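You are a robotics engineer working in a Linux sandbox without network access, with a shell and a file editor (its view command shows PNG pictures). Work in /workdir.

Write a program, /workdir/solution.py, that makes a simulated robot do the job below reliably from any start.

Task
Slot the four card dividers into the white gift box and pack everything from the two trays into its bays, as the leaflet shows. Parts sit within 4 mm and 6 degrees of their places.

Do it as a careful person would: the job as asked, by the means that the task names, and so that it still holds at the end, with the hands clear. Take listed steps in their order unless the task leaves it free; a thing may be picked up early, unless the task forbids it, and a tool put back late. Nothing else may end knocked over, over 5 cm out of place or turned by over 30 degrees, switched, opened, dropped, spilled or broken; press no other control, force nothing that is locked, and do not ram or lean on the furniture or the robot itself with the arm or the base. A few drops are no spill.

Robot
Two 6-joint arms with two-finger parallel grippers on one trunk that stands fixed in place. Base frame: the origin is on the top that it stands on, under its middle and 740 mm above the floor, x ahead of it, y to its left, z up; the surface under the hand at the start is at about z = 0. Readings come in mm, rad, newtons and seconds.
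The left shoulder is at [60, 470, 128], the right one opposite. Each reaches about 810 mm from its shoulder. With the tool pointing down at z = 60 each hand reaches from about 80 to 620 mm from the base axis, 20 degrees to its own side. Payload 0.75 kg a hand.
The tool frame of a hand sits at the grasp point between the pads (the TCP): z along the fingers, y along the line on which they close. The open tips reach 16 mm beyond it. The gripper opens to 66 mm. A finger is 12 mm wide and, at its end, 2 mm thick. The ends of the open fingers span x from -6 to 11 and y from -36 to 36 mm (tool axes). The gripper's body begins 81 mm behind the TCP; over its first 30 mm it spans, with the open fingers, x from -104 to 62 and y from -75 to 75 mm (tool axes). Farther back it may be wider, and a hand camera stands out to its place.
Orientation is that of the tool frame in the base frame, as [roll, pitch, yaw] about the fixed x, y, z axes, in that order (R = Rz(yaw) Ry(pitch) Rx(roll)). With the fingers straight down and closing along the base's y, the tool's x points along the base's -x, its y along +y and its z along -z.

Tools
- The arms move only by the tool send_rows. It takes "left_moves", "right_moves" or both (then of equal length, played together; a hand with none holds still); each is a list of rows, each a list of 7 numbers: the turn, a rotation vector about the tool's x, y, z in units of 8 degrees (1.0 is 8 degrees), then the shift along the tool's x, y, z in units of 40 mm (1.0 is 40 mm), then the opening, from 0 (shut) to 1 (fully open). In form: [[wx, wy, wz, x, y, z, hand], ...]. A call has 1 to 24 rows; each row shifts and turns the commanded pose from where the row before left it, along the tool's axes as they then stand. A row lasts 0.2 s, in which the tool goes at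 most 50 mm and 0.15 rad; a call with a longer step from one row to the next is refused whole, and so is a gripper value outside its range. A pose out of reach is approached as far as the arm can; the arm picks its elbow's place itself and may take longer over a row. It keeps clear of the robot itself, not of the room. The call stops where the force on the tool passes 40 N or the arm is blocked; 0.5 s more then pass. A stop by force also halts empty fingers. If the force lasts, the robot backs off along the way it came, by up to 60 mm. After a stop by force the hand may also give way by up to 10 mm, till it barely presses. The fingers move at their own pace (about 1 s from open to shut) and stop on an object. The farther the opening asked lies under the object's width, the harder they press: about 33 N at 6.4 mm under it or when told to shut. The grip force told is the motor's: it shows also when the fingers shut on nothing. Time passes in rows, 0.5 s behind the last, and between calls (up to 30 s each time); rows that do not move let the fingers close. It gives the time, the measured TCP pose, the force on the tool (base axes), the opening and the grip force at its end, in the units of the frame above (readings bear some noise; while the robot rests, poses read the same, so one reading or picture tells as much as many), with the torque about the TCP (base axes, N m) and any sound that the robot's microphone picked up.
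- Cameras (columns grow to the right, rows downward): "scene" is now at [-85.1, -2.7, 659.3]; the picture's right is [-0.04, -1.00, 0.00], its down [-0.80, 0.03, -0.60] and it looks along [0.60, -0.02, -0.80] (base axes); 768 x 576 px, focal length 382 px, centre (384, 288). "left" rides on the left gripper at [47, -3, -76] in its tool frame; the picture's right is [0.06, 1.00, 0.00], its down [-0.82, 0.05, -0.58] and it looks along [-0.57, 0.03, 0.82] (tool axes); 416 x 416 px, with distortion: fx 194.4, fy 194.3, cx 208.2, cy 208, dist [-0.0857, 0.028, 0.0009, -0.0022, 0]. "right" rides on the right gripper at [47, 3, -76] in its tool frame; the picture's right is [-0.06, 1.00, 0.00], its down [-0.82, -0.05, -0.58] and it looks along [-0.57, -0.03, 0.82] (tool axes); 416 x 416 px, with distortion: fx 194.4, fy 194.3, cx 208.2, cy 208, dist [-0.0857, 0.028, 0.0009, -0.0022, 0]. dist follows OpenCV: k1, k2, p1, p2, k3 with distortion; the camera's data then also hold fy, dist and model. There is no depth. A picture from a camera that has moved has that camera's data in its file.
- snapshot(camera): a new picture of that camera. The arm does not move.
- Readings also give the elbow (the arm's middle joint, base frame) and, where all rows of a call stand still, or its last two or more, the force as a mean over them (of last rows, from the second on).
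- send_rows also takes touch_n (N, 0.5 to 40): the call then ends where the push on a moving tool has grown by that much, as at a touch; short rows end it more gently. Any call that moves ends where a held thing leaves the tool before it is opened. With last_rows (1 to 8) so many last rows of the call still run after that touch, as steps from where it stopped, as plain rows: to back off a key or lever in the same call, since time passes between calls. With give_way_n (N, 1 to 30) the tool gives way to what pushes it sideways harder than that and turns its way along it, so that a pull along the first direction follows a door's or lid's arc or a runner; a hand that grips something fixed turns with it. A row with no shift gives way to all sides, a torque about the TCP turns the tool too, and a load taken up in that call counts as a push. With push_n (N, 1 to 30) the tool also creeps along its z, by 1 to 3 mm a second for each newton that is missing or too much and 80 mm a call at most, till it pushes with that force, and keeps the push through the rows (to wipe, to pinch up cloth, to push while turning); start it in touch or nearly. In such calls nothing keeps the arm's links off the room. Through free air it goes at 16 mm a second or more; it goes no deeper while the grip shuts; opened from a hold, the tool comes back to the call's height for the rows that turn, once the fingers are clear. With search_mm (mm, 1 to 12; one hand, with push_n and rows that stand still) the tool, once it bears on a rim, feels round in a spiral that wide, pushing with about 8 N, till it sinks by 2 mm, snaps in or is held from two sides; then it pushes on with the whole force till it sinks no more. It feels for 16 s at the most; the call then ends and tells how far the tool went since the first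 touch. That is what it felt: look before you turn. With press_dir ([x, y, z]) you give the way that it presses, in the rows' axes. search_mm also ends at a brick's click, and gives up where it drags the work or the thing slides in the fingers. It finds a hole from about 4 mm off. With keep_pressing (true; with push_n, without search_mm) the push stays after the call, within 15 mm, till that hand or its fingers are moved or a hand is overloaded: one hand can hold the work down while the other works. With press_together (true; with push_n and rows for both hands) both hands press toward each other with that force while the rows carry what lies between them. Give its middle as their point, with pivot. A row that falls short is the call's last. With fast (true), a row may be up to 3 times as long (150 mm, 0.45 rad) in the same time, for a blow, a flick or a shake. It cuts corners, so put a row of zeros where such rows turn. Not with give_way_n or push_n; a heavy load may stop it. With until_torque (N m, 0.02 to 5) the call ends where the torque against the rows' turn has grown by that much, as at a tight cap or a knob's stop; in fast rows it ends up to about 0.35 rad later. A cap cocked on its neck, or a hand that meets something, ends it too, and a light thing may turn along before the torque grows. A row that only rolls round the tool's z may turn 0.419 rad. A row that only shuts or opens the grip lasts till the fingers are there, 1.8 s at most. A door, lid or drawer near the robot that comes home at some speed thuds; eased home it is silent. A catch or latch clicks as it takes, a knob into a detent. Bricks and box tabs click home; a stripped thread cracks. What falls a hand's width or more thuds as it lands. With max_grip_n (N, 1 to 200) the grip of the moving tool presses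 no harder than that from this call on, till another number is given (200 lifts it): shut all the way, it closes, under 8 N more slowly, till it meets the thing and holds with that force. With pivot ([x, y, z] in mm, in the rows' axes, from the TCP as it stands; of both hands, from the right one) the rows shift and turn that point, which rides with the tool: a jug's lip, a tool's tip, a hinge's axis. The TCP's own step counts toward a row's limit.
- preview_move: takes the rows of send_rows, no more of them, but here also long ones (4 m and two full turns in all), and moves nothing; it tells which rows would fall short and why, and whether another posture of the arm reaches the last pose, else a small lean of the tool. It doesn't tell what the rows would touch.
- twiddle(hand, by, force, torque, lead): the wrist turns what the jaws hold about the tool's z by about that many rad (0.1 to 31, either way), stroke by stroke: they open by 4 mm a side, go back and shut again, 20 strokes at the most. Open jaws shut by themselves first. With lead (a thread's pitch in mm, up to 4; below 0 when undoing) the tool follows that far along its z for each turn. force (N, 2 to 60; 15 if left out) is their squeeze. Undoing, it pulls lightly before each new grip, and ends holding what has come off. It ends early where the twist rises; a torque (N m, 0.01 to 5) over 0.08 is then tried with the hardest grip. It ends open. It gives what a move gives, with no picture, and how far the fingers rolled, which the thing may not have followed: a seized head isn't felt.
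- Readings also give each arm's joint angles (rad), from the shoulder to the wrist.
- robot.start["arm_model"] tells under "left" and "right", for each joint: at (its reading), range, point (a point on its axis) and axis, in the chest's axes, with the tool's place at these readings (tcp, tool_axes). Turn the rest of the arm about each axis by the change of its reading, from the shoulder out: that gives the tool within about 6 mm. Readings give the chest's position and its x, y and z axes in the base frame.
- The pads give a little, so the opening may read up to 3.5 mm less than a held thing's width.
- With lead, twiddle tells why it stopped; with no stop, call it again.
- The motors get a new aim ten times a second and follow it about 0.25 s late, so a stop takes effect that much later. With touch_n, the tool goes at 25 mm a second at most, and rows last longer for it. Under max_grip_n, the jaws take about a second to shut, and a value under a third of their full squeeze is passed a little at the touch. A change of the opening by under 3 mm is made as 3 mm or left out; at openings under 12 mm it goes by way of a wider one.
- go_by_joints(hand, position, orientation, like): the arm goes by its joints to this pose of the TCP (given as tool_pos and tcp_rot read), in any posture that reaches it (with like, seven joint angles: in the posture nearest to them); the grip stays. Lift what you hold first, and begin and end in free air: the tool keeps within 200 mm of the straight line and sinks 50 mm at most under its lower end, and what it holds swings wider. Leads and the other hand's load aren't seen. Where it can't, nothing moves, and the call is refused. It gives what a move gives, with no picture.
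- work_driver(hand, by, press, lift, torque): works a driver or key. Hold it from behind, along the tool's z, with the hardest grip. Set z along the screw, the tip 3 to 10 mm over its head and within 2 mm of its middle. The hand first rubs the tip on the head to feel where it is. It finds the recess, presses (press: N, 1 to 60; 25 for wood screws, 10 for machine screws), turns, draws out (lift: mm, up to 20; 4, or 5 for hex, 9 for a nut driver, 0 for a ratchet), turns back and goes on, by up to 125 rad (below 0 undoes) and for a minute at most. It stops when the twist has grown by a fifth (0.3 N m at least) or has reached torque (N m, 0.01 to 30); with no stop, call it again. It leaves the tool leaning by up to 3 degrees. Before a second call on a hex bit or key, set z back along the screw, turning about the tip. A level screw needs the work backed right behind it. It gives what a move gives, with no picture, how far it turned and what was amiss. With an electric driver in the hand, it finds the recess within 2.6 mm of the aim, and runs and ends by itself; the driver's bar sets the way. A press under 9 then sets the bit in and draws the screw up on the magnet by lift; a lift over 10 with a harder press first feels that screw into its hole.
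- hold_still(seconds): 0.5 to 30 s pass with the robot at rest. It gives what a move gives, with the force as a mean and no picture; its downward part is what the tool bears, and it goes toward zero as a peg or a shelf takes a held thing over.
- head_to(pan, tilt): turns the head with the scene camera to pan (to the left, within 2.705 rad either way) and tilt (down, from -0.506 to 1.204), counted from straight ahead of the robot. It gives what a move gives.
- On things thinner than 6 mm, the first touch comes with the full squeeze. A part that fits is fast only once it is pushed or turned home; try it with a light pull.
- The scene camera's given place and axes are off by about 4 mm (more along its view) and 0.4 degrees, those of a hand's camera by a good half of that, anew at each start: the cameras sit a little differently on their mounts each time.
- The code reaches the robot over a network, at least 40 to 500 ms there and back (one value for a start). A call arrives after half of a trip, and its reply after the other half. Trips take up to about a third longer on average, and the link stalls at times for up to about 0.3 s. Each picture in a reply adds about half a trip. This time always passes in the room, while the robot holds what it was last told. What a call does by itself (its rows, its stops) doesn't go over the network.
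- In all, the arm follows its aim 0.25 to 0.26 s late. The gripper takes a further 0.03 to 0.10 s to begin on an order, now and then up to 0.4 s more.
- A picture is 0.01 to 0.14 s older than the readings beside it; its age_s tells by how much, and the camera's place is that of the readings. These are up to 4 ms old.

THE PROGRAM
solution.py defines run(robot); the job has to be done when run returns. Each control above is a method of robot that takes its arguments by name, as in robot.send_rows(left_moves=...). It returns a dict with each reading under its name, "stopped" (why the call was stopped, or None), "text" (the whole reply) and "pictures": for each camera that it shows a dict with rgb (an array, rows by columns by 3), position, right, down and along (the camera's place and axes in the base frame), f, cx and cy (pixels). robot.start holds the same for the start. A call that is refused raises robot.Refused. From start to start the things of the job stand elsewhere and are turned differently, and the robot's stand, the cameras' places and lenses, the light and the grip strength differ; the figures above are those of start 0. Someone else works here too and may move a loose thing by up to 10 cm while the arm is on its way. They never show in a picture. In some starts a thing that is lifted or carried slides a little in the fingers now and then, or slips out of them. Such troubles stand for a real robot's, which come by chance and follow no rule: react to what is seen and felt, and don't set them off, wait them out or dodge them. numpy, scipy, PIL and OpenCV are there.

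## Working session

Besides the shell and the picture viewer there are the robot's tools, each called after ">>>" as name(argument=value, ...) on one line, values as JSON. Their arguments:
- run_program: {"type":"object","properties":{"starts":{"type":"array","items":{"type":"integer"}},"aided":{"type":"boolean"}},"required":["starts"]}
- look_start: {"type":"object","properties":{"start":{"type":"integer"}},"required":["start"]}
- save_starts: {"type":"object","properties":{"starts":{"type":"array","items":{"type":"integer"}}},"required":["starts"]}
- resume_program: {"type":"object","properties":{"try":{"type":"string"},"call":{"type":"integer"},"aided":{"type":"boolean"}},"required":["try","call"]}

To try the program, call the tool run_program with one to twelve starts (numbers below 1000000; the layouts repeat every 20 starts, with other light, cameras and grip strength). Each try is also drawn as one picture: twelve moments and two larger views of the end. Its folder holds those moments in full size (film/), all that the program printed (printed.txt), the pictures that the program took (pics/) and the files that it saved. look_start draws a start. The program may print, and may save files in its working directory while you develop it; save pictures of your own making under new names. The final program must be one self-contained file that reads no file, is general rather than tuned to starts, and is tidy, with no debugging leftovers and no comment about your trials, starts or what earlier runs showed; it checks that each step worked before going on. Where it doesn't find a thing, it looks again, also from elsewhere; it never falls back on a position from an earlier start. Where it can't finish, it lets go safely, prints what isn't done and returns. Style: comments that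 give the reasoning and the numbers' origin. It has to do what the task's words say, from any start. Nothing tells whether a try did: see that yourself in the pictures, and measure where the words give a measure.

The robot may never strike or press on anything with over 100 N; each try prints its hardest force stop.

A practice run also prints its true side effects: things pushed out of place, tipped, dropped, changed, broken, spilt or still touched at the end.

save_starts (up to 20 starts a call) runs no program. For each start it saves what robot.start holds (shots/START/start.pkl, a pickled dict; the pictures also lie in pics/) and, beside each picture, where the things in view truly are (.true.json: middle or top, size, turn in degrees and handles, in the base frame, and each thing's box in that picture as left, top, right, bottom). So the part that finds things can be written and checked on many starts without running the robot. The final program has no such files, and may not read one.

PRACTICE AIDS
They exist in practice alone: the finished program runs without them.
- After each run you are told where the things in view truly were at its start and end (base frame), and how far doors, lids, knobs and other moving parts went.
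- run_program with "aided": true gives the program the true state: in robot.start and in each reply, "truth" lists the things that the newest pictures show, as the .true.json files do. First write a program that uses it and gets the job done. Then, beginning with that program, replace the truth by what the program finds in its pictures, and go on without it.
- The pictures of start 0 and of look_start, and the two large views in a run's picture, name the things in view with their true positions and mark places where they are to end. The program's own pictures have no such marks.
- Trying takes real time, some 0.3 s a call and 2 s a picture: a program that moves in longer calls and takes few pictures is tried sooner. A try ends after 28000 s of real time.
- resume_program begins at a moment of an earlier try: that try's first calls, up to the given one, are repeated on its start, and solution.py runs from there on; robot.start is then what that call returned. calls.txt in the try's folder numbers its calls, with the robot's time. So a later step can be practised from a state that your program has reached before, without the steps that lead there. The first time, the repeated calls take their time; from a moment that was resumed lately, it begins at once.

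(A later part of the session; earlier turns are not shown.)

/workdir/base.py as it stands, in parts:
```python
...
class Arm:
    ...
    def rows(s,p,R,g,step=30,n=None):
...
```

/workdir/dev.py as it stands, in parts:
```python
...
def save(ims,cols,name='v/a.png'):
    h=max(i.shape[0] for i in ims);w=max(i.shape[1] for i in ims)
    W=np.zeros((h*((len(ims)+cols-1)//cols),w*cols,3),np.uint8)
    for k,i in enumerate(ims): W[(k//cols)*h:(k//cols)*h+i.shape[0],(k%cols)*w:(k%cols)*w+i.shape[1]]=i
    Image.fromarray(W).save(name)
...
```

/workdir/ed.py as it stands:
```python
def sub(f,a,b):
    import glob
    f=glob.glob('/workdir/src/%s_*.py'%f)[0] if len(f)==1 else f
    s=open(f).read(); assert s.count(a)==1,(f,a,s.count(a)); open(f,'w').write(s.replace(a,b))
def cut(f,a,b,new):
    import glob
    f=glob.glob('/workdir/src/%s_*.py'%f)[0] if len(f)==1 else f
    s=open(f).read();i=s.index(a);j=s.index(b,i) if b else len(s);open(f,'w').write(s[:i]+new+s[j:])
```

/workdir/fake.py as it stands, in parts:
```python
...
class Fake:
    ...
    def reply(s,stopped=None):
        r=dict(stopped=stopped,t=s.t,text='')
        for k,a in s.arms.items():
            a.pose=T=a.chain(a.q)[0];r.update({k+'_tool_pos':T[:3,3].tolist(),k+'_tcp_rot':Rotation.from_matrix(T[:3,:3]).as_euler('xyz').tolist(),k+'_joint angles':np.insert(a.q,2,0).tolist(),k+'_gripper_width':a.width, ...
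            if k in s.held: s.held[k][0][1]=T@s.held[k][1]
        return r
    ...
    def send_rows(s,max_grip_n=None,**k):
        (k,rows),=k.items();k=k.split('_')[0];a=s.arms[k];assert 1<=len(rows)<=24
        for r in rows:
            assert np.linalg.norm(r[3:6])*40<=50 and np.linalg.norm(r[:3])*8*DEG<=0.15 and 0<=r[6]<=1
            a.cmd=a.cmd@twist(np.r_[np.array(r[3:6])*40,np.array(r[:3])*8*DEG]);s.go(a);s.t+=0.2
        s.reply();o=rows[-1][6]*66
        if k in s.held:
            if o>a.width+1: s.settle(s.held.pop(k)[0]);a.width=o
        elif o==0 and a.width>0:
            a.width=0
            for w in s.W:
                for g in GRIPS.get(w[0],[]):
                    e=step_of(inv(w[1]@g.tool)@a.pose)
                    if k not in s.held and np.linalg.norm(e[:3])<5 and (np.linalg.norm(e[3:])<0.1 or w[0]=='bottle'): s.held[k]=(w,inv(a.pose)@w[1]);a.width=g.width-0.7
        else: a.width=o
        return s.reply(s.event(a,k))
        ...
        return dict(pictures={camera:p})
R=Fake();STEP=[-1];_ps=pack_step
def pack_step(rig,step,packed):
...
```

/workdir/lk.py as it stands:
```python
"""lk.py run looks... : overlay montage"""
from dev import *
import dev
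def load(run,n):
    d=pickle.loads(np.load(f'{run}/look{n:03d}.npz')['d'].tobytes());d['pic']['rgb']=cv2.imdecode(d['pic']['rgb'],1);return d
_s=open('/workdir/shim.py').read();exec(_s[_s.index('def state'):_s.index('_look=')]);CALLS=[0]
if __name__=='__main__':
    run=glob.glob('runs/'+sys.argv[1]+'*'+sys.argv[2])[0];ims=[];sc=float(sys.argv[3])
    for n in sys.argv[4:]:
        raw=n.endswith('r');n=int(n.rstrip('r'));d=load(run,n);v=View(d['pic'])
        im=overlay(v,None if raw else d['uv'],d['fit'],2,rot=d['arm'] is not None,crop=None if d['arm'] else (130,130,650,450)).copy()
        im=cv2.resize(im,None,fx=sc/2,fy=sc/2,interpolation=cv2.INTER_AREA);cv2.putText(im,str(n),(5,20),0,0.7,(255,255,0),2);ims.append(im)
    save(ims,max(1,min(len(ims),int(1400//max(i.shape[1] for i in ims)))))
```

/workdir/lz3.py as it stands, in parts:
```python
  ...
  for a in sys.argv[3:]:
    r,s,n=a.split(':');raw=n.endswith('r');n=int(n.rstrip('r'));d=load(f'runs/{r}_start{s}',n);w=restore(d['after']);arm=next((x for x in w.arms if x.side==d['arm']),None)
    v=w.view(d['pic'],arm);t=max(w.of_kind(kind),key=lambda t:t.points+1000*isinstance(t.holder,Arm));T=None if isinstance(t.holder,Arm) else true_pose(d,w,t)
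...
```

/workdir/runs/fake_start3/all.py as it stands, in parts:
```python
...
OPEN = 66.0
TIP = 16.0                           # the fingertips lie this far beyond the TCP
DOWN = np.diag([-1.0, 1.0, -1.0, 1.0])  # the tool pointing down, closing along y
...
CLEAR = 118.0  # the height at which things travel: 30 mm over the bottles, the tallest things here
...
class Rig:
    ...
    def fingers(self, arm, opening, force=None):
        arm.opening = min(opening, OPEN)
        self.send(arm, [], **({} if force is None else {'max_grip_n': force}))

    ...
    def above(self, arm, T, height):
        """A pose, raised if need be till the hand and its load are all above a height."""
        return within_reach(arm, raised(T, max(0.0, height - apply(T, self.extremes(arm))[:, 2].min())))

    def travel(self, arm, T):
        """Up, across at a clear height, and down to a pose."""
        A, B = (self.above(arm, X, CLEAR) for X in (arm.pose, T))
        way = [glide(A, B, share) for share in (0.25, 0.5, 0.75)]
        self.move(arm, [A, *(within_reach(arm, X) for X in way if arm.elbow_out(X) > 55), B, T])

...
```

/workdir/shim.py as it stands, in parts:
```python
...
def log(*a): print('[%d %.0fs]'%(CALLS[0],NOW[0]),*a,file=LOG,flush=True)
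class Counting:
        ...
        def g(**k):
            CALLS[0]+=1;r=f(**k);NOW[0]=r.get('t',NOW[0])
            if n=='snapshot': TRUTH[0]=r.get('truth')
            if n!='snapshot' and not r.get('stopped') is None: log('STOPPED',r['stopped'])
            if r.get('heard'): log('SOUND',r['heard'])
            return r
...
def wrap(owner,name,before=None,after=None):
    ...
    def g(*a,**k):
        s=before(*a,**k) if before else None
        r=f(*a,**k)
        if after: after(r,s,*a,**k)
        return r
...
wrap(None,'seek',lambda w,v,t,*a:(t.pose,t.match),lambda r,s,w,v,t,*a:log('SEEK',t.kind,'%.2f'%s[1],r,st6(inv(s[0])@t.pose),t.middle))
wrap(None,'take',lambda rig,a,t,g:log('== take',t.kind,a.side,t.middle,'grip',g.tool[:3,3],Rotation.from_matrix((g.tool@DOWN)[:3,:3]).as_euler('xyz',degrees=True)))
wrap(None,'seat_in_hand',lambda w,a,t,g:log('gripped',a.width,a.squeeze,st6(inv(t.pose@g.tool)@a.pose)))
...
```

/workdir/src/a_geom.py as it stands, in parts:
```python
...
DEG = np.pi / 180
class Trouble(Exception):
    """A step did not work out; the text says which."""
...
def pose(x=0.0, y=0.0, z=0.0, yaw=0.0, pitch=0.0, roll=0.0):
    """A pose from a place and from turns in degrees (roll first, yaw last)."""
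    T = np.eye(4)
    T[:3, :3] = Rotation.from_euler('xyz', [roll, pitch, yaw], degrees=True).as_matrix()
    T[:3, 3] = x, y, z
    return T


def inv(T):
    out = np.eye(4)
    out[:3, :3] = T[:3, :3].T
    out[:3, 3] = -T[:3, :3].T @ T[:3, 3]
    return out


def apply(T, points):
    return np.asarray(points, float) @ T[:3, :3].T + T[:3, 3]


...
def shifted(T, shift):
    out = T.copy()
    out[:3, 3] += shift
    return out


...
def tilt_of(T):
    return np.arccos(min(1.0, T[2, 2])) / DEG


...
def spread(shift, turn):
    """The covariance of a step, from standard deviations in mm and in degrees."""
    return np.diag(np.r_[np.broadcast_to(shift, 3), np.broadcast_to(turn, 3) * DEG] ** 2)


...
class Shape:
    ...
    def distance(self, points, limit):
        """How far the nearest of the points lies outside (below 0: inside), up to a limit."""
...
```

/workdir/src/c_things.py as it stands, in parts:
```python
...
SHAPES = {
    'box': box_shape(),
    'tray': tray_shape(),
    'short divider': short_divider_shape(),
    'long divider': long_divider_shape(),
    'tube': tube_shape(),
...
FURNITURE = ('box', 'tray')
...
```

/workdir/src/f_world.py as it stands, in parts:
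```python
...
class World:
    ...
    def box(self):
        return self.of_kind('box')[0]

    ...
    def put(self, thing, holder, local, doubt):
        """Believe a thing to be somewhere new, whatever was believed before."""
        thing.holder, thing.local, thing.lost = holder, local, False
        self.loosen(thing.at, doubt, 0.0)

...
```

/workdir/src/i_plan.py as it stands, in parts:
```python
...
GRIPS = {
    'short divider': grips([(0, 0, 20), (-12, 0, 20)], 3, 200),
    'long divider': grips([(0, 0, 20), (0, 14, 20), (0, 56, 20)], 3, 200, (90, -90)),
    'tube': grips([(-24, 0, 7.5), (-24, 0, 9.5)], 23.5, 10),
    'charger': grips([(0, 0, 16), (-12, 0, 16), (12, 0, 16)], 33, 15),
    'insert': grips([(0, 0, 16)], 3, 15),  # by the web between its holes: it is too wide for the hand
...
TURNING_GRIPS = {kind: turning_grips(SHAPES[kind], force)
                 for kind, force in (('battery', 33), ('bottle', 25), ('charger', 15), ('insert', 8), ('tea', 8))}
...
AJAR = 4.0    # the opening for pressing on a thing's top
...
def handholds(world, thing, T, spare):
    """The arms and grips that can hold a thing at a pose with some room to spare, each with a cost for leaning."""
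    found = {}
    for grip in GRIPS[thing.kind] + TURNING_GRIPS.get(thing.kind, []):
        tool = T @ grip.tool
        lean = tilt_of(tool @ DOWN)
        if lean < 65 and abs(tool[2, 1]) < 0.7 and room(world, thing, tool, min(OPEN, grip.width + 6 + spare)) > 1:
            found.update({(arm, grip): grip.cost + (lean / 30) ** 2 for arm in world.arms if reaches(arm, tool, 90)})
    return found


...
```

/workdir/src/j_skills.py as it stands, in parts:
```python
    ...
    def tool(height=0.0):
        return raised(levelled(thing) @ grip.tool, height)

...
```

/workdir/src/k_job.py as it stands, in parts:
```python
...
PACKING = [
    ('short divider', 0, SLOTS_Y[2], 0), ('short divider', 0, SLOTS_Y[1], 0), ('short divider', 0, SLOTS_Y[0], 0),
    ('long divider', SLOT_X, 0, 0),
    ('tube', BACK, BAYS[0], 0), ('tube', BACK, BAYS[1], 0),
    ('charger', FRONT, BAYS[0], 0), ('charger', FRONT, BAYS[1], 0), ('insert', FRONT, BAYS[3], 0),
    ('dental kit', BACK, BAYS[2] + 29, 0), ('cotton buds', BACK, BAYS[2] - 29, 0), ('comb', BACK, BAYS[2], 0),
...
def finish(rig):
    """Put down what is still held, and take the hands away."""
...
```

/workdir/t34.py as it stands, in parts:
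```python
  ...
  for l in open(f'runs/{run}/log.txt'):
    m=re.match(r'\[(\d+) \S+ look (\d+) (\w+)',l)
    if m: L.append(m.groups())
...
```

```bash
cd /workdir && export OMP_NUM_THREADS=1 OPENBLAS_NUM_THREADS=1 && python3 - <<'E'
from ed import *
sub('a',"np.arccos(min(1.0, T[2, 2])) / DEG","np.arccos(np.clip(T[2, 2], -1, 1)) / DEG")
sub('fake.py',"for g in GRIPS.get(w[0],[]):","for g in GRIPS.get(w[0],[])+TURNING_GRIPS.get(w[0],[]):")
sub('fake.py',"(np.linalg.norm(e[3:])<0.1 or w[0]=='bottle')","(np.linalg.norm(e[3:])<0.1 or w[0]=='bottle' and abs(g.width-RIGW[0])<1)")
sub('fake.py',"R=Fake();","RIGW=[0];wrap(None,'take',lambda rig,a,t,g:RIGW.__setitem__(0,g.width));R=Fake();")
sub('fake.py',"        for r in rows:\n            assert","        p0=apply(a.pose,(4,0,TIP))\n        for r in rows:\n            assert")
sub('fake.py',"s.reply();o=rows[-1][6]*66\n","""s.reply();o=rows[-1][6]*66;p1=apply(a.pose,(4,0,TIP))
        for w in s.W:
            if abs(o-AJAR)<0.1 and w[0] not in FURNITURE and abs(p1[2]-p0[2])<4 and SHAPES[w[0]].distance(apply(inv(w[1]),p0+np.outer([0,10,20,30],[0,0,1])),1)<0.5: w[1]=shifted(w[1],(p1-p0)*(1,1,0))
""")
sub('shim.py',"Rotation.from_matrix((g.tool@DOWN)[:3,:3]).as_euler('xyz',degrees=True)","Rotation.from_matrix((t.pose@g.tool@DOWN)[:3,:3]).as_euler('xyz',degrees=True),'w',g.width")
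E
(timeout 560 python3 fake.py 3 16 17 16:topple > o1.txt 2>&1 & timeout 560 python3 fake.py 4 18 19 18:topple > o2.txt 2>&1; wait); cat o1.txt o2.txt; for s in 3 4; do grep -E "==|TROUBLE|SEEK|RECOV|route|PLACED|EVENT" runs/fake_start$s/log.txt | cut -c1-160 | head -24; done
```

```text
took 204 s calls 361 looks 105 events left []

took 74 s calls 181 looks 60 events left []

[34 43s] route 0.6 s [125.   0.   0.   0.   0.   0.]
[34 43s] == take battery left [283.3 322.1  35.7] grip [ 0.  0. 66.] [-0.1 -0.1 -2. ] w 28
[47 53s] EVENT ['16', 'topple']
[47 54s] TROUBLE the left arm was stopped: the held thing left the tool
[53 58s] SEEK battery 0.97 False [0. 0. 0. 0. 0. 0.] [283.3 322.   85.8]
[59 66s] RECOVERED battery 19 s [283.3 322.2  18. ] yaw -2 tilt 90 
[59 66s] route 0.5 s None
[59 66s] == ease battery [  0.5  -0.  -10.    0.    0.    0. ]
[81 90s] TROUBLE no hand can take the battery to its place
[86 99s] SEEK battery 0.95 True [ 0.   0.1 -0.2  0.   0.2 -0.1] [284.7 316.   18. ]
[92 107s] RECOVERED battery 17 s [284.7 316.1  18. ] yaw -2 tilt 90 
[92 107s] route 0.4 s None
[92 107s] == ease battery [ 8. -0. -6.  0.  0.  0.]
[113 130s] TROUBLE no hand can take the battery to its place
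[118 139s] SEEK battery 0.97 True [-0.2  0.   0.2 -0.1  0.2  0.1] [282.1 317.4  18. ]
[124 147s] RECOVERED battery 17 s [282.3 317.6  18. ] yaw -2 tilt 90 
[124 147s] route 0.5 s None
[124 147s] == ease battery [ 5.5 -0.  -8.4  0.   0.   0. ]
[145 170s] TROUBLE no hand can take the battery to its place
[150 178s] SEEK battery 0.95 True [ 0.1  0.  -0.1  0.   0.1 -0.1] [279.4 319.2  18. ]
[156 186s] RECOVERED battery 17 s [279.5 319.3  18. ] yaw -2 tilt 90 
[156 186s] route 0.4 s None
[156 186s] == ease battery [ 2.3 -0.  -9.7  0.   0.   0. ]
[178 211s] TROUBLE no hand can take the battery to its place
[34 44s] route 0.0 s [ -60.8 -108.8    4.     0.     0.     0. ]
[34 44s] == take bottle right [ 261.2 -390.4   46. ] grip [ 0.  0. 84.] [-0. -0.  0.] w 20
[47 53s] EVENT ['18', 'topple']
[47 54s] TROUBLE the right arm was stopped: the held thing left the tool
[53 58s] SEEK bottle 0.95 False [0. 0. 0. 0. 0. 0.] [ 261.1 -390.4   96. ]
[59 65s] RECOVERED bottle 12 s [ 261.1 -390.3   18. ] yaw -0 tilt 90 
[59 65s] route 26.9 s [125.  42.  14.  90.   0.   0.]
[59 65s] == take bottle right [ 261.1 -390.3   18. ] grip [ 0.  11.6 42. ] [ 0.   0.  89.8] w 28.050348872901917
[85 89s] PLACED bottle 0.94/141 [-0.1 -0.  -0.  -0.   0.1  0. ]
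[85 89s] route 10.0 s [ 125.  -90.    0.   -0.   -0. -135.]
[85 89s] == take bottle right [124.9   0.   14. ] grip [ 0.  10.1 53.4] [  0.  -30.   90.1] w 28.050348872901917
[112 115s] PLACED bottle 0.95/91 [-0.1 -0.1 -0.  -0.1 -0.  -0. ]
[112 115s] route 0.0 s [ -60.8 -108.8    4.     0.     0.     0. ]
[112 115s] == take bottle right [125.  -89.9  42. ] grip [ 0.  0. 84.] [ -0.   0. -75.] w 20
[167 164s] PLACED bottle 0.90/120 [-0. -0.  0.  0. -0.  0.]
[167 164s] == look over
```

```bash
cd /workdir && export OMP_NUM_THREADS=1 OPENBLAS_NUM_THREADS=1 && python3 - <<'E'
from ed import *
sub('i',"min(OPEN, grip.width + 6 + spare)","min(OPEN, grip.width + 6) + spare")
E
cat > drops.py <<'E'
# dev only: let things go in the air, to practise the recovery
PLANS=[[(16,-1),(8,None),(18,-1)],[(14,.3),(17,0),(13,.15)],[(8,0),(19,.15),(6,.3)],[(0,-1),(4,.15),(12,.4)],[(3,-1),(9,.15),(11,.3)],[(16,.2),(15,.5),(7,.1)]]
_full=list(PACKING);_run2=run;_ps2=pack_step;_take=take;DROP=[None];PLAN={}
def take(rig,arm,thing,grip):
    _take(rig,arm,thing,grip);f,DROP[0]=DROP[0],None
    if f is None: return
    if f>=0: rig.travel(arm,rig.above(arm,shifted(arm.pose,f*(rig.world.box.middle-arm.pose[:3,3])*(1,1,0)),CLEAR))
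    rig.fingers(arm,grip.width+4);rig.fingers(arm,0);raise Trouble('EVENT dropped %s %s'%(thing.kind,f))
def pack_step(rig,step,packed):
    DROP[0]=PLAN[step]
    try: _ps2(rig,step,packed);log('STEP OK')
    except Trouble as e:
        log('STEP FAILED',e);finish(rig)
        for t in rig.world.things:
            if t.lost: rig.world.put(t,None,pose(2000,0),spread(1,1))
look_over=lambda *a:None
def run(robot):
    p=PLANS[int(abs(robot.start['left_tool_pos'][0])*10+abs(robot.start['right_tool_pos'][1])*10)%len(PLANS)]
    PLAN.update({_full[n]:f for n,f in p});PACKING[:]=list(PLAN);log('PLAN',p);_run2(robot)
E
python3 - <<'E'
import pickle
for s in range(20):
    d=pickle.load(open(f'/workdir/shots/{s}/start.pkl','rb'));print(s,int(abs(d['left_tool_pos'][0])*10+abs(d['right_tool_pos'][1])*10)%6,end='; ')
E
cat build.py; python3 build.py shim.py drops.py; cp -r src src_026
```

```text
0 1; 1 1; 2 2; 3 2; 4 4; 5 2; 6 0; 7 2; 8 4; 9 5; 10 2; 11 2; 12 0; 13 2; 14 2; 15 3; 16 4; 17 1; 18 4; 19 2; import sys,glob
src=''.join(open(f).read() for f in sorted(glob.glob('/workdir/src/[a-z]_*.py')))
for f in sys.argv[1:]: src+='\n\n'+open(f).read()
open('/workdir/solution.py','w').write(src)
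compile(src,'solution.py','exec')
```

```bash
cd /workdir && python3 - <<'E'
import pickle
from ed import *
K=[]
for s in range(20):
    d=pickle.load(open(f'/workdir/shots/{s}/start.pkl','rb'));K.append([*d['left_tool_pos'][:2],*d['right_tool_pos'][:2]])
cut('drops.py','    p=PLANS[','    PLAN.update',"    p=PLANS[int(np.argmin(np.abs(np.array(%s)-[*robot.start['left_tool_pos'][:2],*robot.start['right_tool_pos'][:2]]).sum(1)))%%len(PLANS)]\n"%[[round(float(x),1) for x in k] for k in K])
E
python3 build.py shim.py drops.py
```

```text
(no output)
```

>>> run_program(starts=[0,1,2,3,4,5], aided=true)

```text
start 0: the program ran to its end; ended at 563 s after 348 calls; force stops 0; side effects: none; picture: runs/026_start0/film.png
truly, at the start (base frame, mm): white gift box middle [377.0, -21.0, 31.0], turned -78.0 degrees; short divider middle [442.0, 290.0, 22.0], turned -90.0 degrees; short divider middle [410.0, 290.0, 22.0], turned -90.0 degrees; short divider middle [378.0, 291.0, 22.0], turned -90.0 degrees; long divider middle [475.0, 290.0, 22.0], turned -90.0 degrees; bottle insert middle [259.0, 204.0, 19.0], turned -90.0 degrees; gift bottle middle [255.0, -384.0, 46.0], turned -87.0 degrees; gift bottle middle [258.0, -444.0, 46.0], turned -87.0 degrees; spare battery middle [287.0, 399.0, 36.0], turned -90.0 degrees; travel charger middle [322.0, 283.0, 16.0], turned -90.0 degrees; cream gift tube middle [418.0, -223.0, 18.0], turned -87.0 degrees; spare battery middle [286.0, 341.0, 36.0], turned -90.0 degrees; travel charger middle [258.0, 284.0, 16.0], turned -90.0 degrees; cream gift tube middle [422.0, -287.0, 18.0], turned -87.0 degrees; coiled cable middle [325.0, 203.0, 13.0], turned 0.0 degrees; tea carton middle [329.0, -411.0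, 19.0], turned 3.0 degrees
truly, at the end (base frame, mm): white gift box middle [377.0, -21.0, 31.0], turned -78.0 degrees; short divider middle [442.0, 290.0, 22.0], turned -90.0 degrees; short divider middle [410.0, 290.0, 22.0], turned -90.0 degrees; short divider middle [378.0, 291.0, 22.0], turned -90.0 degrees; long divider middle [474.0, 290.0, 22.0], turned -90.0 degrees; bottle insert middle [339.0, -124.0, 19.0], turned -79.0 degrees; gift bottle middle [342.0, -140.0, 46.0], turned -76.0 degrees; gift bottle middle [258.0, -444.0, 46.0], turned -87.0 degrees; spare battery middle [287.0, 399.0, 36.0], turned -90.0 degrees; travel charger middle [322.0, 283.0, 16.0], turned -90.0 degrees; cream gift tube middle [418.0, -223.0, 18.0], turned -87.0 degrees; spare battery middle [432.0, -120.0, 36.0], turned -78.0 degrees; travel charger middle [258.0, 284.0, 16.0], turned -90.0 degrees; cream gift tube middle [422.0, -287.0, 18.0], turned -87.0 degrees; coiled cable middle [325.0, 203.0, 13.0], turned 0.0 degrees; tea carton middle [329.0, -411.0, 19.0], turned 3.0 degrees

start 1: the program ran to its end; ended at 535 s after 317 calls; force stops 0; side effects: none; picture: runs/026_start1/film.png
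truly, at the start (base frame, mm): white gift box middle [342.0, -49.0, 31.0], turned -92.0 degrees; short divider middle [439.0, 248.0, 22.0], turned -91.0 degrees; short divider middle [407.0, 248.0, 22.0], turned -91.0 degrees; short divider middle [375.0, 249.0, 22.0], turned -91.0 degrees; long divider middle [471.0, 247.0, 22.0], turned -91.0 degrees; bottle insert middle [255.0, 164.0, 19.0], turned -91.0 degrees; gift bottle middle [251.0, -383.0, 46.0], turned -92.0 degrees; gift bottle middle [250.0, -443.0, 46.0], turned -92.0 degrees; spare battery middle [285.0, 359.0, 36.0], turned -91.0 degrees; travel charger middle [318.0, 242.0, 16.0], turned -91.0 degrees; cream gift tube middle [426.0, -235.0, 18.0], turned -92.0 degrees; spare battery middle [284.0, 301.0, 36.0], turned -91.0 degrees; travel charger middle [254.0, 244.0, 16.0], turned -91.0 degrees; cream gift tube middle [425.0, -299.0, 18.0], turned -92.0 degrees; coiled cable middle [321.0, 162.0, 13.0], turned -1.0 degrees; tea carton middle [323.0, -415.0, 19.0], turned -2.0 degrees
truly, at the end (base frame, mm): white gift box middle [342.0, -49.0, 31.0], turned -92.0 degrees; short divider middle [439.0, 248.0, 22.0], turned -91.0 degrees; short divider middle [407.0, 248.0, 22.0], turned -91.0 degrees; short divider middle [375.0, 249.0, 22.0], turned -91.0 degrees; long divider middle [471.0, 247.0, 22.0], turned -91.0 degrees; bottle insert middle [255.0, 164.0, 19.0], turned -91.0 degrees; gift bottle middle [251.0, -383.0, 46.0], turned -92.0 degrees; gift bottle middle [250.0, -443.0, 46.0], turned -92.0 degrees; spare battery middle [285.0, 359.0, 36.0], turned -91.0 degrees; travel charger middle [318.0, 242.0, 16.0], turned -91.0 degrees; cream gift tube middle [426.0, -235.0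, 18.0], turned -92.0 degrees; spare battery middle [373.0, -127.0, 36.0], turned -92.0 degrees; travel charger middle [254.0, 244.0, 16.0], turned -91.0 degrees; cream gift tube middle [425.0, -299.0, 18.0], turned -92.0 degrees; coiled cable middle [321.0, 162.0, 13.0], turned -1.0 degrees; tea carton middle [279.0, -79.0, 19.0], turned -92.0 degrees

start 2: the program ran to its end; ended at 687 s after 361 calls; force stops 0; side effects: none; picture: runs/026_start2/film.png
truly, at the start (base frame, mm): white gift box middle [323.0, -42.0, 31.0], turned -90.0 degrees; short divider middle [433.0, 265.0, 22.0], turned -87.0 degrees; short divider middle [401.0, 263.0, 22.0], turned -87.0 degrees; short divider middle [369.0, 261.0, 22.0], turned -87.0 degrees; long divider middle [465.0, 266.0, 22.0], turned -87.0 degrees; bottle insert middle [255.0, 168.0, 19.0], turned -87.0 degrees; gift bottle middle [252.0, -422.0, 46.0], turned -91.0 degrees; gift bottle middle [251.0, -482.0, 46.0], turned -91.0 degrees; spare battery middle [272.0, 365.0, 36.0], turned -87.0 degrees; travel charger middle [313.0, 251.0, 16.0], turned -87.0 degrees; cream gift tube middle [425.0, -272.0, 18.0], turned -91.0 degrees; spare battery middle [275.0, 307.0, 36.0], turned -87.0 degrees; travel charger middle [249.0, 248.0, 16.0], turned -87.0 degrees; cream gift tube middle [424.0, -336.0, 18.0], turned -91.0 degrees; coiled cable middle [321.0, 171.0, 13.0], turned 3.0 degrees; tea carton middle [323.0, -453.0, 19.0], turned -1.0 degrees
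truly, at the end (base frame, mm): white gift box middle [322.0, -40.0, 31.0], turned -90.0 degrees; short divider middle [433.0, 265.0, 22.0], turned -87.0 degrees; short divider middle [401.0, 263.0, 22.0], turned -87.0 degrees; short divider middle [369.0, 261.0, 22.0], turned -87.0 degrees; long divider middle [465.0, 266.0, 22.0], turned -87.0 degrees; bottle insert middle [262.0, -130.0, 19.0], turned -92.0 degrees; gift bottle middle [263.0, -113.0, 46.0], turned -80.0 degrees; gift bottle middle [251.0, -482.0, 46.0], turned -91.0 degrees; spare battery middle [272.0, 365.0, 36.0], turned -87.0 degrees; travel charger middle [262.0, 64.0, 16.0], turned -90.0 degrees; cream gift tube middle [425.0, -272.0, 18.0], turned -91.0 degrees; spare battery middle [275.0, 307.0, 36.0], turned -87.0 degrees; travel charger middle [249.0, 248.0, 16.0], turned -87.0 degrees; cream gift tube middle [424.0, -336.0, 18.0], turned -91.0 degrees; coiled cable middle [320.0, 171.0, 13.0], turned 3.0 degrees; tea carton middle [323.0, -453.0, 19.0], turned -1.0 degrees

start 3: the program ran to its end; ended at 503 s after 245 calls; force stops 0; side effects: none; picture: runs/026_start3/film.png
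truly, at the start (base frame, mm): white gift box middle [339.0, -73.0, 31.0], turned -95.0 degrees; short divider middle [437.0, 267.0, 22.0], turned -92.0 degrees; short divider middle [405.0, 268.0, 22.0], turned -92.0 degrees; short divider middle [373.0, 269.0, 22.0], turned -92.0 degrees; long divider middle [470.0, 266.0, 22.0], turned -92.0 degrees; bottle insert middle [252.0, 185.0, 19.0], turned -92.0 degrees; gift bottle middle [254.0, -425.0, 46.0], turned -91.0 degrees; gift bottle middle [254.0, -485.0, 46.0], turned -91.0 degrees; spare battery middle [284.0, 380.0, 36.0], turned -92.0 degrees; travel charger middle [317.0, 263.0, 16.0], turned -92.0 degrees; cream gift tube middle [427.0, -274.0, 18.0], turned -91.0 degrees; spare battery middle [283.0, 322.0, 36.0], turned -92.0 degrees; travel charger middle [253.0, 265.0, 16.0], turned -92.0 degrees; cream gift tube middle [426.0, -338.0, 18.0], turned -91.0 degrees; coiled cable middle [318.0, 183.0, 13.0], turned -2.0 degrees; tea carton middle [326.0, -455.0, 19.0], turned -1.0 degrees
truly, at the end (base frame, mm): white gift box middle [339.0, -73.0, 31.0], turned -95.0 degrees; short divider middle [437.0, 267.0, 22.0], turned -92.0 degrees; short divider middle [405.0, 268.0, 22.0], turned -92.0 degrees; short divider middle [372.0, 270.0, 22.0], turned -92.0 degrees; long divider middle [470.0, 266.0, 22.0], turned -92.0 degrees; bottle insert middle [252.0, 185.0, 19.0], turned -92.0 degrees; gift bottle middle [254.0, -425.0, 46.0], turned -91.0 degrees; gift bottle middle [253.0, -485.0, 46.0], turned -91.0 degrees; spare battery middle [284.0, 380.0, 36.0], turned -92.0 degrees; travel charger middle [317.0, 263.0, 16.0], turned -92.0 degrees; cream gift tube middle [408.0, -224.0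, 15.0], turned -96.0 degrees; spare battery middle [283.0, 322.0, 36.0], turned -92.0 degrees; travel charger middle [253.0, 265.0, 16.0], turned -92.0 degrees; cream gift tube middle [426.0, -338.0, 18.0], turned -91.0 degrees; coiled cable middle [279.0, -59.0, 13.0], turned -94.0 degrees; tea carton middle [326.0, -455.0, 19.0], turned -1.0 degrees

start 4: the program ran to its end; ended at 1059 s after 532 calls; force stops 0; side effects: none; picture: runs/026_start4/film.png
truly, at the start (base frame, mm): white gift box middle [364.0, -41.0, 31.0], turned -95.0 degrees; short divider middle [440.0, 265.0, 22.0], turned -90.0 degrees; short divider middle [408.0, 265.0, 22.0], turned -90.0 degrees; short divider middle [376.0, 265.0, 22.0], turned -90.0 degrees; long divider middle [473.0, 265.0, 22.0], turned -90.0 degrees; bottle insert middle [258.0, 177.0, 19.0], turned -90.0 degrees; gift bottle middle [260.0, -390.0, 46.0], turned -90.0 degrees; gift bottle middle [260.0, -450.0, 46.0], turned -90.0 degrees; spare battery middle [284.0, 373.0, 36.0], turned -90.0 degrees; travel charger middle [320.0, 257.0, 16.0], turned -90.0 degrees; cream gift tube middle [431.0, -237.0, 18.0], turned -90.0 degrees; spare battery middle [284.0, 315.0, 36.0], turned -90.0 degrees; travel charger middle [256.0, 257.0, 16.0], turned -90.0 degrees; cream gift tube middle [431.0, -301.0, 18.0], turned -90.0 degrees; coiled cable middle [324.0, 177.0, 13.0], turned 0.0 degrees; tea carton middle [332.0, -420.0, 19.0], turned 0.0 degrees
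truly, at the end (base frame, mm): white gift box middle [366.0, -37.0, 31.0], turned -95.0 degrees; short divider middle [440.0, 265.0, 22.0], turned -90.0 degrees; short divider middle [408.0, 265.0, 22.0], turned -90.0 degrees; short divider middle [376.0, 265.0, 22.0], turned -90.0 degrees; long divider middle [338.0, -34.0, 22.0], turned -94.0 degrees; bottle insert middle [258.0, 177.0, 19.0], turned -90.0 degrees; gift bottle middle [260.0, -390.0, 46.0], turned -90.0 degrees; gift bottle middle [260.0, -450.0, 46.0], turned -90.0 degrees; spare battery middle [284.0, 373.0, 36.0], turned -90.0 degrees; travel charger middle [320.0, 257.0, 16.0], turned -90.0 degrees; cream gift tube middle [430.0, -237.0, 18.0], turned -90.0 degrees; spare battery middle [284.0, 315.0, 36.0], turned -90.0 degrees; travel charger middle [256.0, 257.0, 16.0], turned -90.0 degrees; cream gift tube middle [430.0, -303.0, 18.0], turned -101.0 degrees; coiled cable middle [324.0, 177.0, 13.0], turned 0.0 degrees; tea carton middle [332.0, -420.0, 19.0], turned 0.0 degrees

start 5: the program ran to its end; ended at 1427 s after 515 calls; force stops 0; side effects: none; picture: runs/026_start5/film.png
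truly, at the start (base frame, mm): white gift box middle [335.0, -43.0, 31.0], turned -89.0 degrees; short divider middle [438.0, 262.0, 22.0], turned -91.0 degrees; short divider middle [406.0, 263.0, 22.0], turned -91.0 degrees; short divider middle [374.0, 263.0, 22.0], turned -91.0 degrees; long divider middle [471.0, 262.0, 22.0], turned -91.0 degrees; bottle insert middle [255.0, 177.0, 19.0], turned -91.0 degrees; gift bottle middle [250.0, -381.0, 46.0], turned -93.0 degrees; gift bottle middle [246.0, -441.0, 46.0], turned -93.0 degrees; spare battery middle [284.0, 372.0, 36.0], turned -91.0 degrees; travel charger middle [318.0, 256.0, 16.0], turned -91.0 degrees; cream gift tube middle [429.0, -239.0, 18.0], turned -93.0 degrees; spare battery middle [283.0, 314.0, 36.0], turned -91.0 degrees; travel charger middle [254.0, 257.0, 16.0], turned -91.0 degrees; cream gift tube middle [425.0, -303.0, 18.0], turned -93.0 degrees; coiled cable middle [321.0, 176.0, 13.0], turned -1.0 degrees; tea carton middle [320.0, -416.0, 19.0], turned -3.0 degrees
truly, at the end (base frame, mm): white gift box middle [335.0, -43.0, 31.0], turned -89.0 degrees; short divider middle [440.0, 259.0, 22.0], turned -91.0 degrees; short divider middle [408.0, 259.0, 22.0], turned -91.0 degrees; short divider middle [376.0, 260.0, 22.0], turned -91.0 degrees; long divider middle [473.0, 259.0, 22.0], turned -91.0 degrees; bottle insert middle [254.0, 159.0, 19.0], turned -91.0 degrees; gift bottle middle [250.0, -381.0, 46.0], turned -93.0 degrees; gift bottle middle [246.0, -441.0, 46.0], turned -93.0 degrees; spare battery middle [285.0, 369.0, 36.0], turned -91.0 degrees; travel charger middle [326.0, 292.0, 16.0], turned 86.0 degrees; cream gift tube middle [429.0, -239.0,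 18.0], turned -93.0 degrees; spare battery middle [305.0, 205.0, 38.0], turned -91.0 degrees; travel charger middle [256.0, 264.0, 16.0], turned -90.0 degrees; cream gift tube middle [425.0, -303.0, 18.0], turned -93.0 degrees; coiled cable middle [324.0, 170.0, 13.0], turned -2.0 degrees; tea carton middle [320.0, -416.0, 19.0], turned -3.0 degrees
```

```bash
cd /workdir; cat > sm.sh <<'E'
# sm.sh run start [n]: short story of a run, repeated lines left out
grep -E "==|TROUBLE|SEEK|RECOV|route .* None|PLACED|EASED|EVENT|STEP|STOPPED" runs/$1_start$2/log.txt | grep -v "== ease" | sed -E 's/ +/ /g; s/ [0-9]+s\]/]/; s/grip \[[^]]*\]//' | cut -c1-150 | awk '{k=$2 $3 $4 $5; if (c[k]++<2) print}' | head -${3:-40}
E
for s in 0 1 2 3 4 5; do echo "-- $s"; sh sm.sh 026 $s | grep -v "== take"; done
```

```text
-- 0
[50] TROUBLE EVENT dropped battery -1
[55] SEEK battery 0.92 True [ -3.5 1.4 -55.1 0.3 1.3 -0.2] [283.5 341.9 36. ]
[61] RECOVERED battery 19 s [282.6 341.2 36. ] yaw 0 tilt 0 TRUE [-11.9 373.3 35.8] yaw -12 tilt 0 est [-13.3 373.1 35.8]
[88] PLACED battery 0.96/114 [-0.3 -0. -0. 0. -0.1 0. ]
[128] PLACED battery 0.89/171 [-1. 0.6 -0.2 -0.1 -0. 0.5]
[128] STEP OK
[158] PLACED insert 0.87/180 [ 1. -0.4 0.2 0. -0.1 -0.5]
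[222] PLACED insert 0.73/280 [ 0.4 0.3 0.1 -0. 0. 0.2]
[222] STEP OK
[239] TROUBLE EVENT dropped bottle -1
[244] SEEK bottle 0.63 True [ -0. -0.4 -54.3 -0.7 0.9 -0. ] [ 256.3 -384. 46. ]
[250] RECOVERED bottle 13 s [ 255.4 -383.4 46. ] yaw 1 tilt 0 TRUE [-196.4 -327.3 45.7] yaw -9 tilt 0 est [-196.9 -328.7 45.7]
[261] TROUBLE the fingers met something above the bottle
[343] PLACED bottle 0.51/120 [ 1. -0.1 0.1 0. 0. -0. ]
-- 1
[50] TROUBLE EVENT dropped towel 0.3
[55] SEEK towel 0.80 True [ 4.4 -32.4 -113.7 0. -0.4 3.7] [ 306.8 -211.6 13.1]
[61] RECOVERED towel 12 s [ 303. -210.5 19.7] yaw 3 tilt 16 
[101] PLACED towel 0.65/279 [ -1. 0.4 -18.1 -1.8 0.3 -0.6]
[144] PLACED towel 0.11/288 [-0. -0. 0. 0. 0. -0.]
[144] STEP OK
[162] TROUBLE EVENT dropped battery 0
[167] SEEK battery 0.81 True [ -0.5 1.3 -115.1 0.1 0.1 -0.8] [283.9 305.8 36. ]
[173] RECOVERED battery 19 s [283.4 304.7 36. ] yaw -2 tilt 0 TRUE [-70.6 348.8 36.8] yaw 0 tilt 0 est [-70.3 349.3 36.8]
[199] PLACED battery 0.92/113 [-0.5 -0.5 -0.1 -0. 0. 0.2]
[242] PLACED battery 0.77/178 [-0.1 0.2 -0.3 -0.1 0.1 0.2]
[242] STEP OK
[260] TROUBLE EVENT dropped tea 0.15
[265] SEEK tea 0.76 True [ 0.1 1.5 -114.8 0.9 -0.2 3.5] [ 328.7 -358.1 19. ]
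[271] RECOVERED tea 14 s [ 328.6 -357.7 19. ] yaw 89 tilt 0 TRUE [ -3.7 -310.3 19. ] yaw -89 tilt 0 est [ -3.4 -311.4 19. ]
[312] PLACED tea 0.77/136 [-0.8 0.6 -0.2 -0.1 0.1 0.2]
-- 2
[51] TROUBLE EVENT dropped insert 0
[56] SEEK insert 0.75 True [ -2.5 0.1 -113.8 -0.2 0.7 0. ] [254.8 170.1 19.1]
[62] RECOVERED insert 27 s [255.1 169.1 19. ] yaw 3 tilt 0 TRUE [-66.3 210.2 18.6] yaw 2 tilt 0 est [-66.7 210.1 18.7]
[89] PLACED insert 0.91/184 [ 0.2 0. 0.1 0. -0.1 0.1]
[148] PLACED insert 0.65/283 [-0.3 -0.2 -0. 0. 0. 0.1]
[148] STEP OK
[166] TROUBLE EVENT dropped bottle 0.15
[171] SEEK bottle 0.66 False [0. 0. 0. 0. 0. 0.] [ 264.8 -365.9 160. ]
[177] RECOVERED bottle 14 s [ 263.3 -418.9 18. ] yaw -1 tilt 90 TRUE [ -61.6 -376.9 17.8] yaw 88 tilt 90 est [ -59.9 -378.1 17.8]
[203] PLACED bottle 0.70/147 [-1.5 0.1 0.9 0.1 -0.3 0. ]
[231] PLACED bottle 0.46/87 [ 0.5 -1.2 0. -0.1 0.1 -0. ]
[286] PLACED bottle 0.47/116 [ 0.3 1.4 -0. -0.1 0. 0. ]
[286] STEP OK
[304] TROUBLE EVENT dropped charger 0.3
[309] SEEK charger 0.94 False [0. 0. 0. 0. 0. 0.] [316.2 165.3 129.1]
[315] RECOVERED charger 9 s [315.2 164.4 34. ] yaw 3 tilt 1 TRUE [ -8.3 204. 34.2] yaw 2 tilt 0 est [ -8.4 204.7 34.2]
[356] PLACED charger 0.88/51 [-1.4 -0. -0. -0. 0. 0.4]
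-- 3
[51] TROUBLE EVENT dropped short divider -1
[56] SEEK short divider 0.79 True [ -1.4 -0.8 -51.6 -0.1 0.2 -0.2] [370.8 268.6 22. ]
[62] RECOVERED short divider 21 s [444.9 265.1 24.2] yaw -92 tilt 28 TRUE [ 65.4 347.7 22.1] yaw -86 tilt 0 est [ 74.4 349.3 24.4]
[62] route 0.6 s None
[62] EASED short divider 0.79/241 [ 9.9 1.1 -0.6 0. 0. 0. ]
[62] TROUBLE no hand can take the short divider to its place
[66] route 0.6 s None
[66] EASED short divider 0.87/37 [-9.8 2. -1. 0. 0. 0. ]
[66] TROUBLE no hand can take the short divider to its place
[69] EASED short divider 0.83/40 [ 9.6 2.6 -1.4 0. 0. 0. ]
[72] EASED short divider 0.84/41 [-9.8 2. -1. 0. 0. 0. ]
[75] EASED short divider 0.86/43 [-9.8 2. -1. 0. 0. 0. ]
[78] EASED short divider 0.87/43 [-9.8 2. -0.9 0. 0. 0. ]
[81] EASED short divider 0.87/42 [ 9.9 1.1 -0.6 0. 0. 0. ]
[84] EASED short divider 0.85/43 [ 9.9 1.1 -0.7 0. 0. 0. ]
[87] route 0.5 s None
[87] EASED short divider 0.88/40 [ 9.9 1.1 -0.7 0. 0. 0. ]
[90] EASED short divider 0.88/40 [ 9.9 1.1 -0.7 0. 0. 0. ]
[93] route 0.5 s None
[93] EASED short divider 0.88/39 [ 9.9 1.2 -0.7 0. 0. 0. ]
[96] EASED short divider 0.89/39 [ 9.9 1.2 -0.7 0. 0. 0. ]
[99] EASED short divider 0.88/39 [ 9.9 1.2 -0.7 0. 0. 0. ]
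[99] STEP FAILED no hand can take the short divider to its place
[119] TROUBLE EVENT dropped tube 0.15
[124] SEEK tube 0.82 True [ -10.7 14.6 -117.6 -0.2 0.2 -6.5] [ 406.3 -228.4 13.8]
[130] RECOVERED tube 8 s [ 407.9 -226.7 13.8] yaw -5 tilt 31 TRUE [ 82.9 -143.9 15.8] yaw 0 tilt 30 est [ 83.8 -143.9 14.6]
[130] route 3.3 s None
[134] route 3.5 s None
[137] route 3.5 s None
[140] route 3.8 s None
[149] route 3.6 s None
[152] route 3.6 s None
[161] route 3.3 s None
[164] route 3.4 s None
[167] route 3.7 s None
[167] STEP FAILED no hand can take the tube to its place
[187] TROUBLE EVENT dropped cable 0.4
-- 4
[50] TROUBLE EVENT dropped long divider -1
[55] SEEK long divider 0.97 True [ -2.3 -1.2 -47.7 -0.3 -0.7 -0.4] [470.3 265.6 22. ]
[61] RECOVERED long divider 37 s [474.8 267.6 22.7] yaw -0 tilt 13 TRUE [ 80.7 314. 22. ] yaw 4 tilt 4 est [ 84.1 315.6 22.7]
[117] PLACED long divider 0.90/524 [ 0. -0. -0.1 -0.1 0. 0.1]
[117] STEP OK
[134] TROUBLE EVENT dropped dental kit 0.15
[139] SEEK dental kit 0.88 True [ 4.5 -39.4 -114.1 0.8 -0.8 -4.7] [ 426.6 -350.5 12.3]
[145] RECOVERED dental kit 8 s [ 425.4 -350.3 12.3] yaw -5 tilt 0 
[188] PLACED dental kit 0.81/188 [-0.6 -0.4 -0. 0.1 -0. 0.3]
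[215] EASED dental kit 0.92/169 [-1.9 0.1 0.1 0.1 -0. 0.2]
[215] STEP OK
[240] EASED dental kit 0.92/166 [-0.8 -1. 0.1 0.3 -0. 0.2]
[257] TROUBLE EVENT dropped comb 0.3
[262] SEEK comb 0.92 True [ 106.5 110.7 -117.7 -0.1 -0.2 88.7] [ 519.5 -187.5 8.3]
[268] RECOVERED comb 7 s [ 438.9 -276.2 19.4] yaw 169 tilt 37 
[279] TROUBLE the comb is not where it was
[285] SEEK comb 0.08 True [-78. -89.8 53.6 -32. -25. -74.2] [ 535. -194.2 8.3]
[291] SEEK comb 0.08 False [0. 0. 0. 0. 0. 0.] [ 535. -194.2 8.3]
[297] TROUBLE the comb cannot be found
[301] SEEK comb 0.08 True [-52.8 -40.3 -0. 0. 0. 75.3] [ 576.7 -245.9 8.2]
[313] RECOVERED comb 17 s [ 438.9 -275.8 29.2] yaw 169 tilt 31 
[320] TROUBLE the comb is not where it was
[326] SEEK comb 0.21 False [0. 0. 0. 0. 0. 0.] [ 437.4 -276. 27.3]
[332] RECOVERED comb 7 s [ 436.3 -274.4 27.1] yaw 168 tilt 24 
[348] SEEK comb 0.31 False [0. 0. 0. 0. 0. 0.] [ 437.3 -276.2 25.5]
[365] SEEK comb 0.32 False [0. 0. 0. 0. 0. 0.] [ 439.3 -271.5 24.3]
[391] EASED dental kit 0.85/174 [-0.1 0.1 0.1 0.1 0.1 0.2]
[409] SEEK comb 0.35 False [0. 0. 0. 0. 0. 0.] [ 439.6 -271.4 24.1]
[523] STEP FAILED the comb is not in the hand
-- 5
[51] TROUBLE EVENT dropped battery 0.2
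[56] SEEK insert 0.13 True [ -5.2 -11.3 0. -0.1 0.1 0.2] [246.3 165.8 19. ]
[56] SEEK cable 0.17 False [0. 0. 0. 0. 0. 0.] [317.9 176.1 12.8]
[56] SEEK battery 0.87 False [0. 0. 0. 0. 0. 0.] [292.2 242.2 151.5]
[62] RECOVERED battery 19 s [294. 192.6 44.5] yaw 3 tilt 89 TRUE [-35.1 236.5 44. ] yaw -80 tilt 89 est [-34.7 236.9 44.5]
[73] TROUBLE the fingers met something above the battery
[77] SEEK battery 0.09 False [0. 0. 0. 0. 0. 0.] [294.8 192.2 43.8]
[79] TROUBLE the battery is not where it was
[83] SEEK battery 0.02 False [0. 0. 0. 0. 0. 0.] [294.8 191.9 43.8]
[89] SEEK battery 0.02 False [0. 0. 0. 0. 0. 0.] [294.8 191.7 43.8]
[95] TROUBLE the battery cannot be found
[111] TROUBLE the battery cannot be found
[255] STEP FAILED the battery cannot be found
[275] TROUBLE EVENT dropped towel 0.5
[280] SEEK battery 0.00 False [0. 0. 0. 0. 0. 0.] [2000. -0. 32.]
[280] SEEK towel 0.83 True [ -0.5 0.1 -112.3 -0.1 -0.1 0.1] [ 308.7 -140.9 13.1]
[286] RECOVERED towel 8 s [ 310.9 -140.7 13.1] yaw -3 tilt 0 
[286] route 3.0 s None
[286] TROUBLE no hand can take the towel to its place
[290] SEEK battery 0.00 False [0. 0. 0. 0. 0. 0.] [2000. -0.2 32. ]
[290] route 3.8 s None
[290] TROUBLE no hand can take the towel to its place
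[293] route 3.8 s None
[296] route 3.6 s None
[299] route 3.5 s None
[302] route 3.6 s None
[314] route 4.0 s None
[317] route 4.0 s None
[320] route 4.1 s None
[323] STEP FAILED no hand can take the towel to its place
[328] TROUBLE the charger has moved
[341] TROUBLE the fingers met something above the charger
[494] TROUBLE EVENT dropped charger 0.1
[499] SEEK charger 0.93 True [ 7.5 66.3 -112.7 -0.4 -1.2 -4.6] [321.2 294.8 16. ]
[505] RECOVERED charger 8 s [298.1 303.1 50.3] yaw 152 tilt 99 TRUE [ -4.5 335.1 16.7] yaw -4 tilt 180 est [-28.4 346.4 51. ]
```

```bash
cd /workdir && export OMP_NUM_THREADS=1 OPENBLAS_NUM_THREADS=1 && cat > rv.py <<'E'
"""rv.py size run:start:call ... : the close views before a call, zoomed on the lost thing"""
from lk import *
import re
def looks_before(run,call,n=3):
    L=[(int(m[1]),int(m[2]),m[3]) for m in (re.match(r'\[(\d+) \S+ look (\d+) (\w+)',l) for l in open(run+'/log.txt')) if m]
    return [k for c,k,a in L if c<=call][-n:]
if __name__=='__main__':
  size=int(sys.argv[1]);ims=[]
  for a in sys.argv[2:]:
    r,s,c=a.split(':');run=f'runs/{r}_start{s}'
    for n in looks_before(run,int(c)):
        d=load(run,n);im=d['pic']['rgb'][::-1,::-1][150:400,83:333];im=cv2.resize(im,(size,size),interpolation=cv2.INTER_CUBIC);cv2.putText(im,f'{s}:{n}',(5,20),0,0.6,(255,255,0),2);ims.append(im)
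  save(ims,6 if size<260 else 3)
E
rm -f v/a.png; python3 rv.py 250 026:3:62 026:3:130 026:4:268 026:5:62 026:5:89 026:5:286 026:5:505 026:1:61
```

```text
(no output)
```

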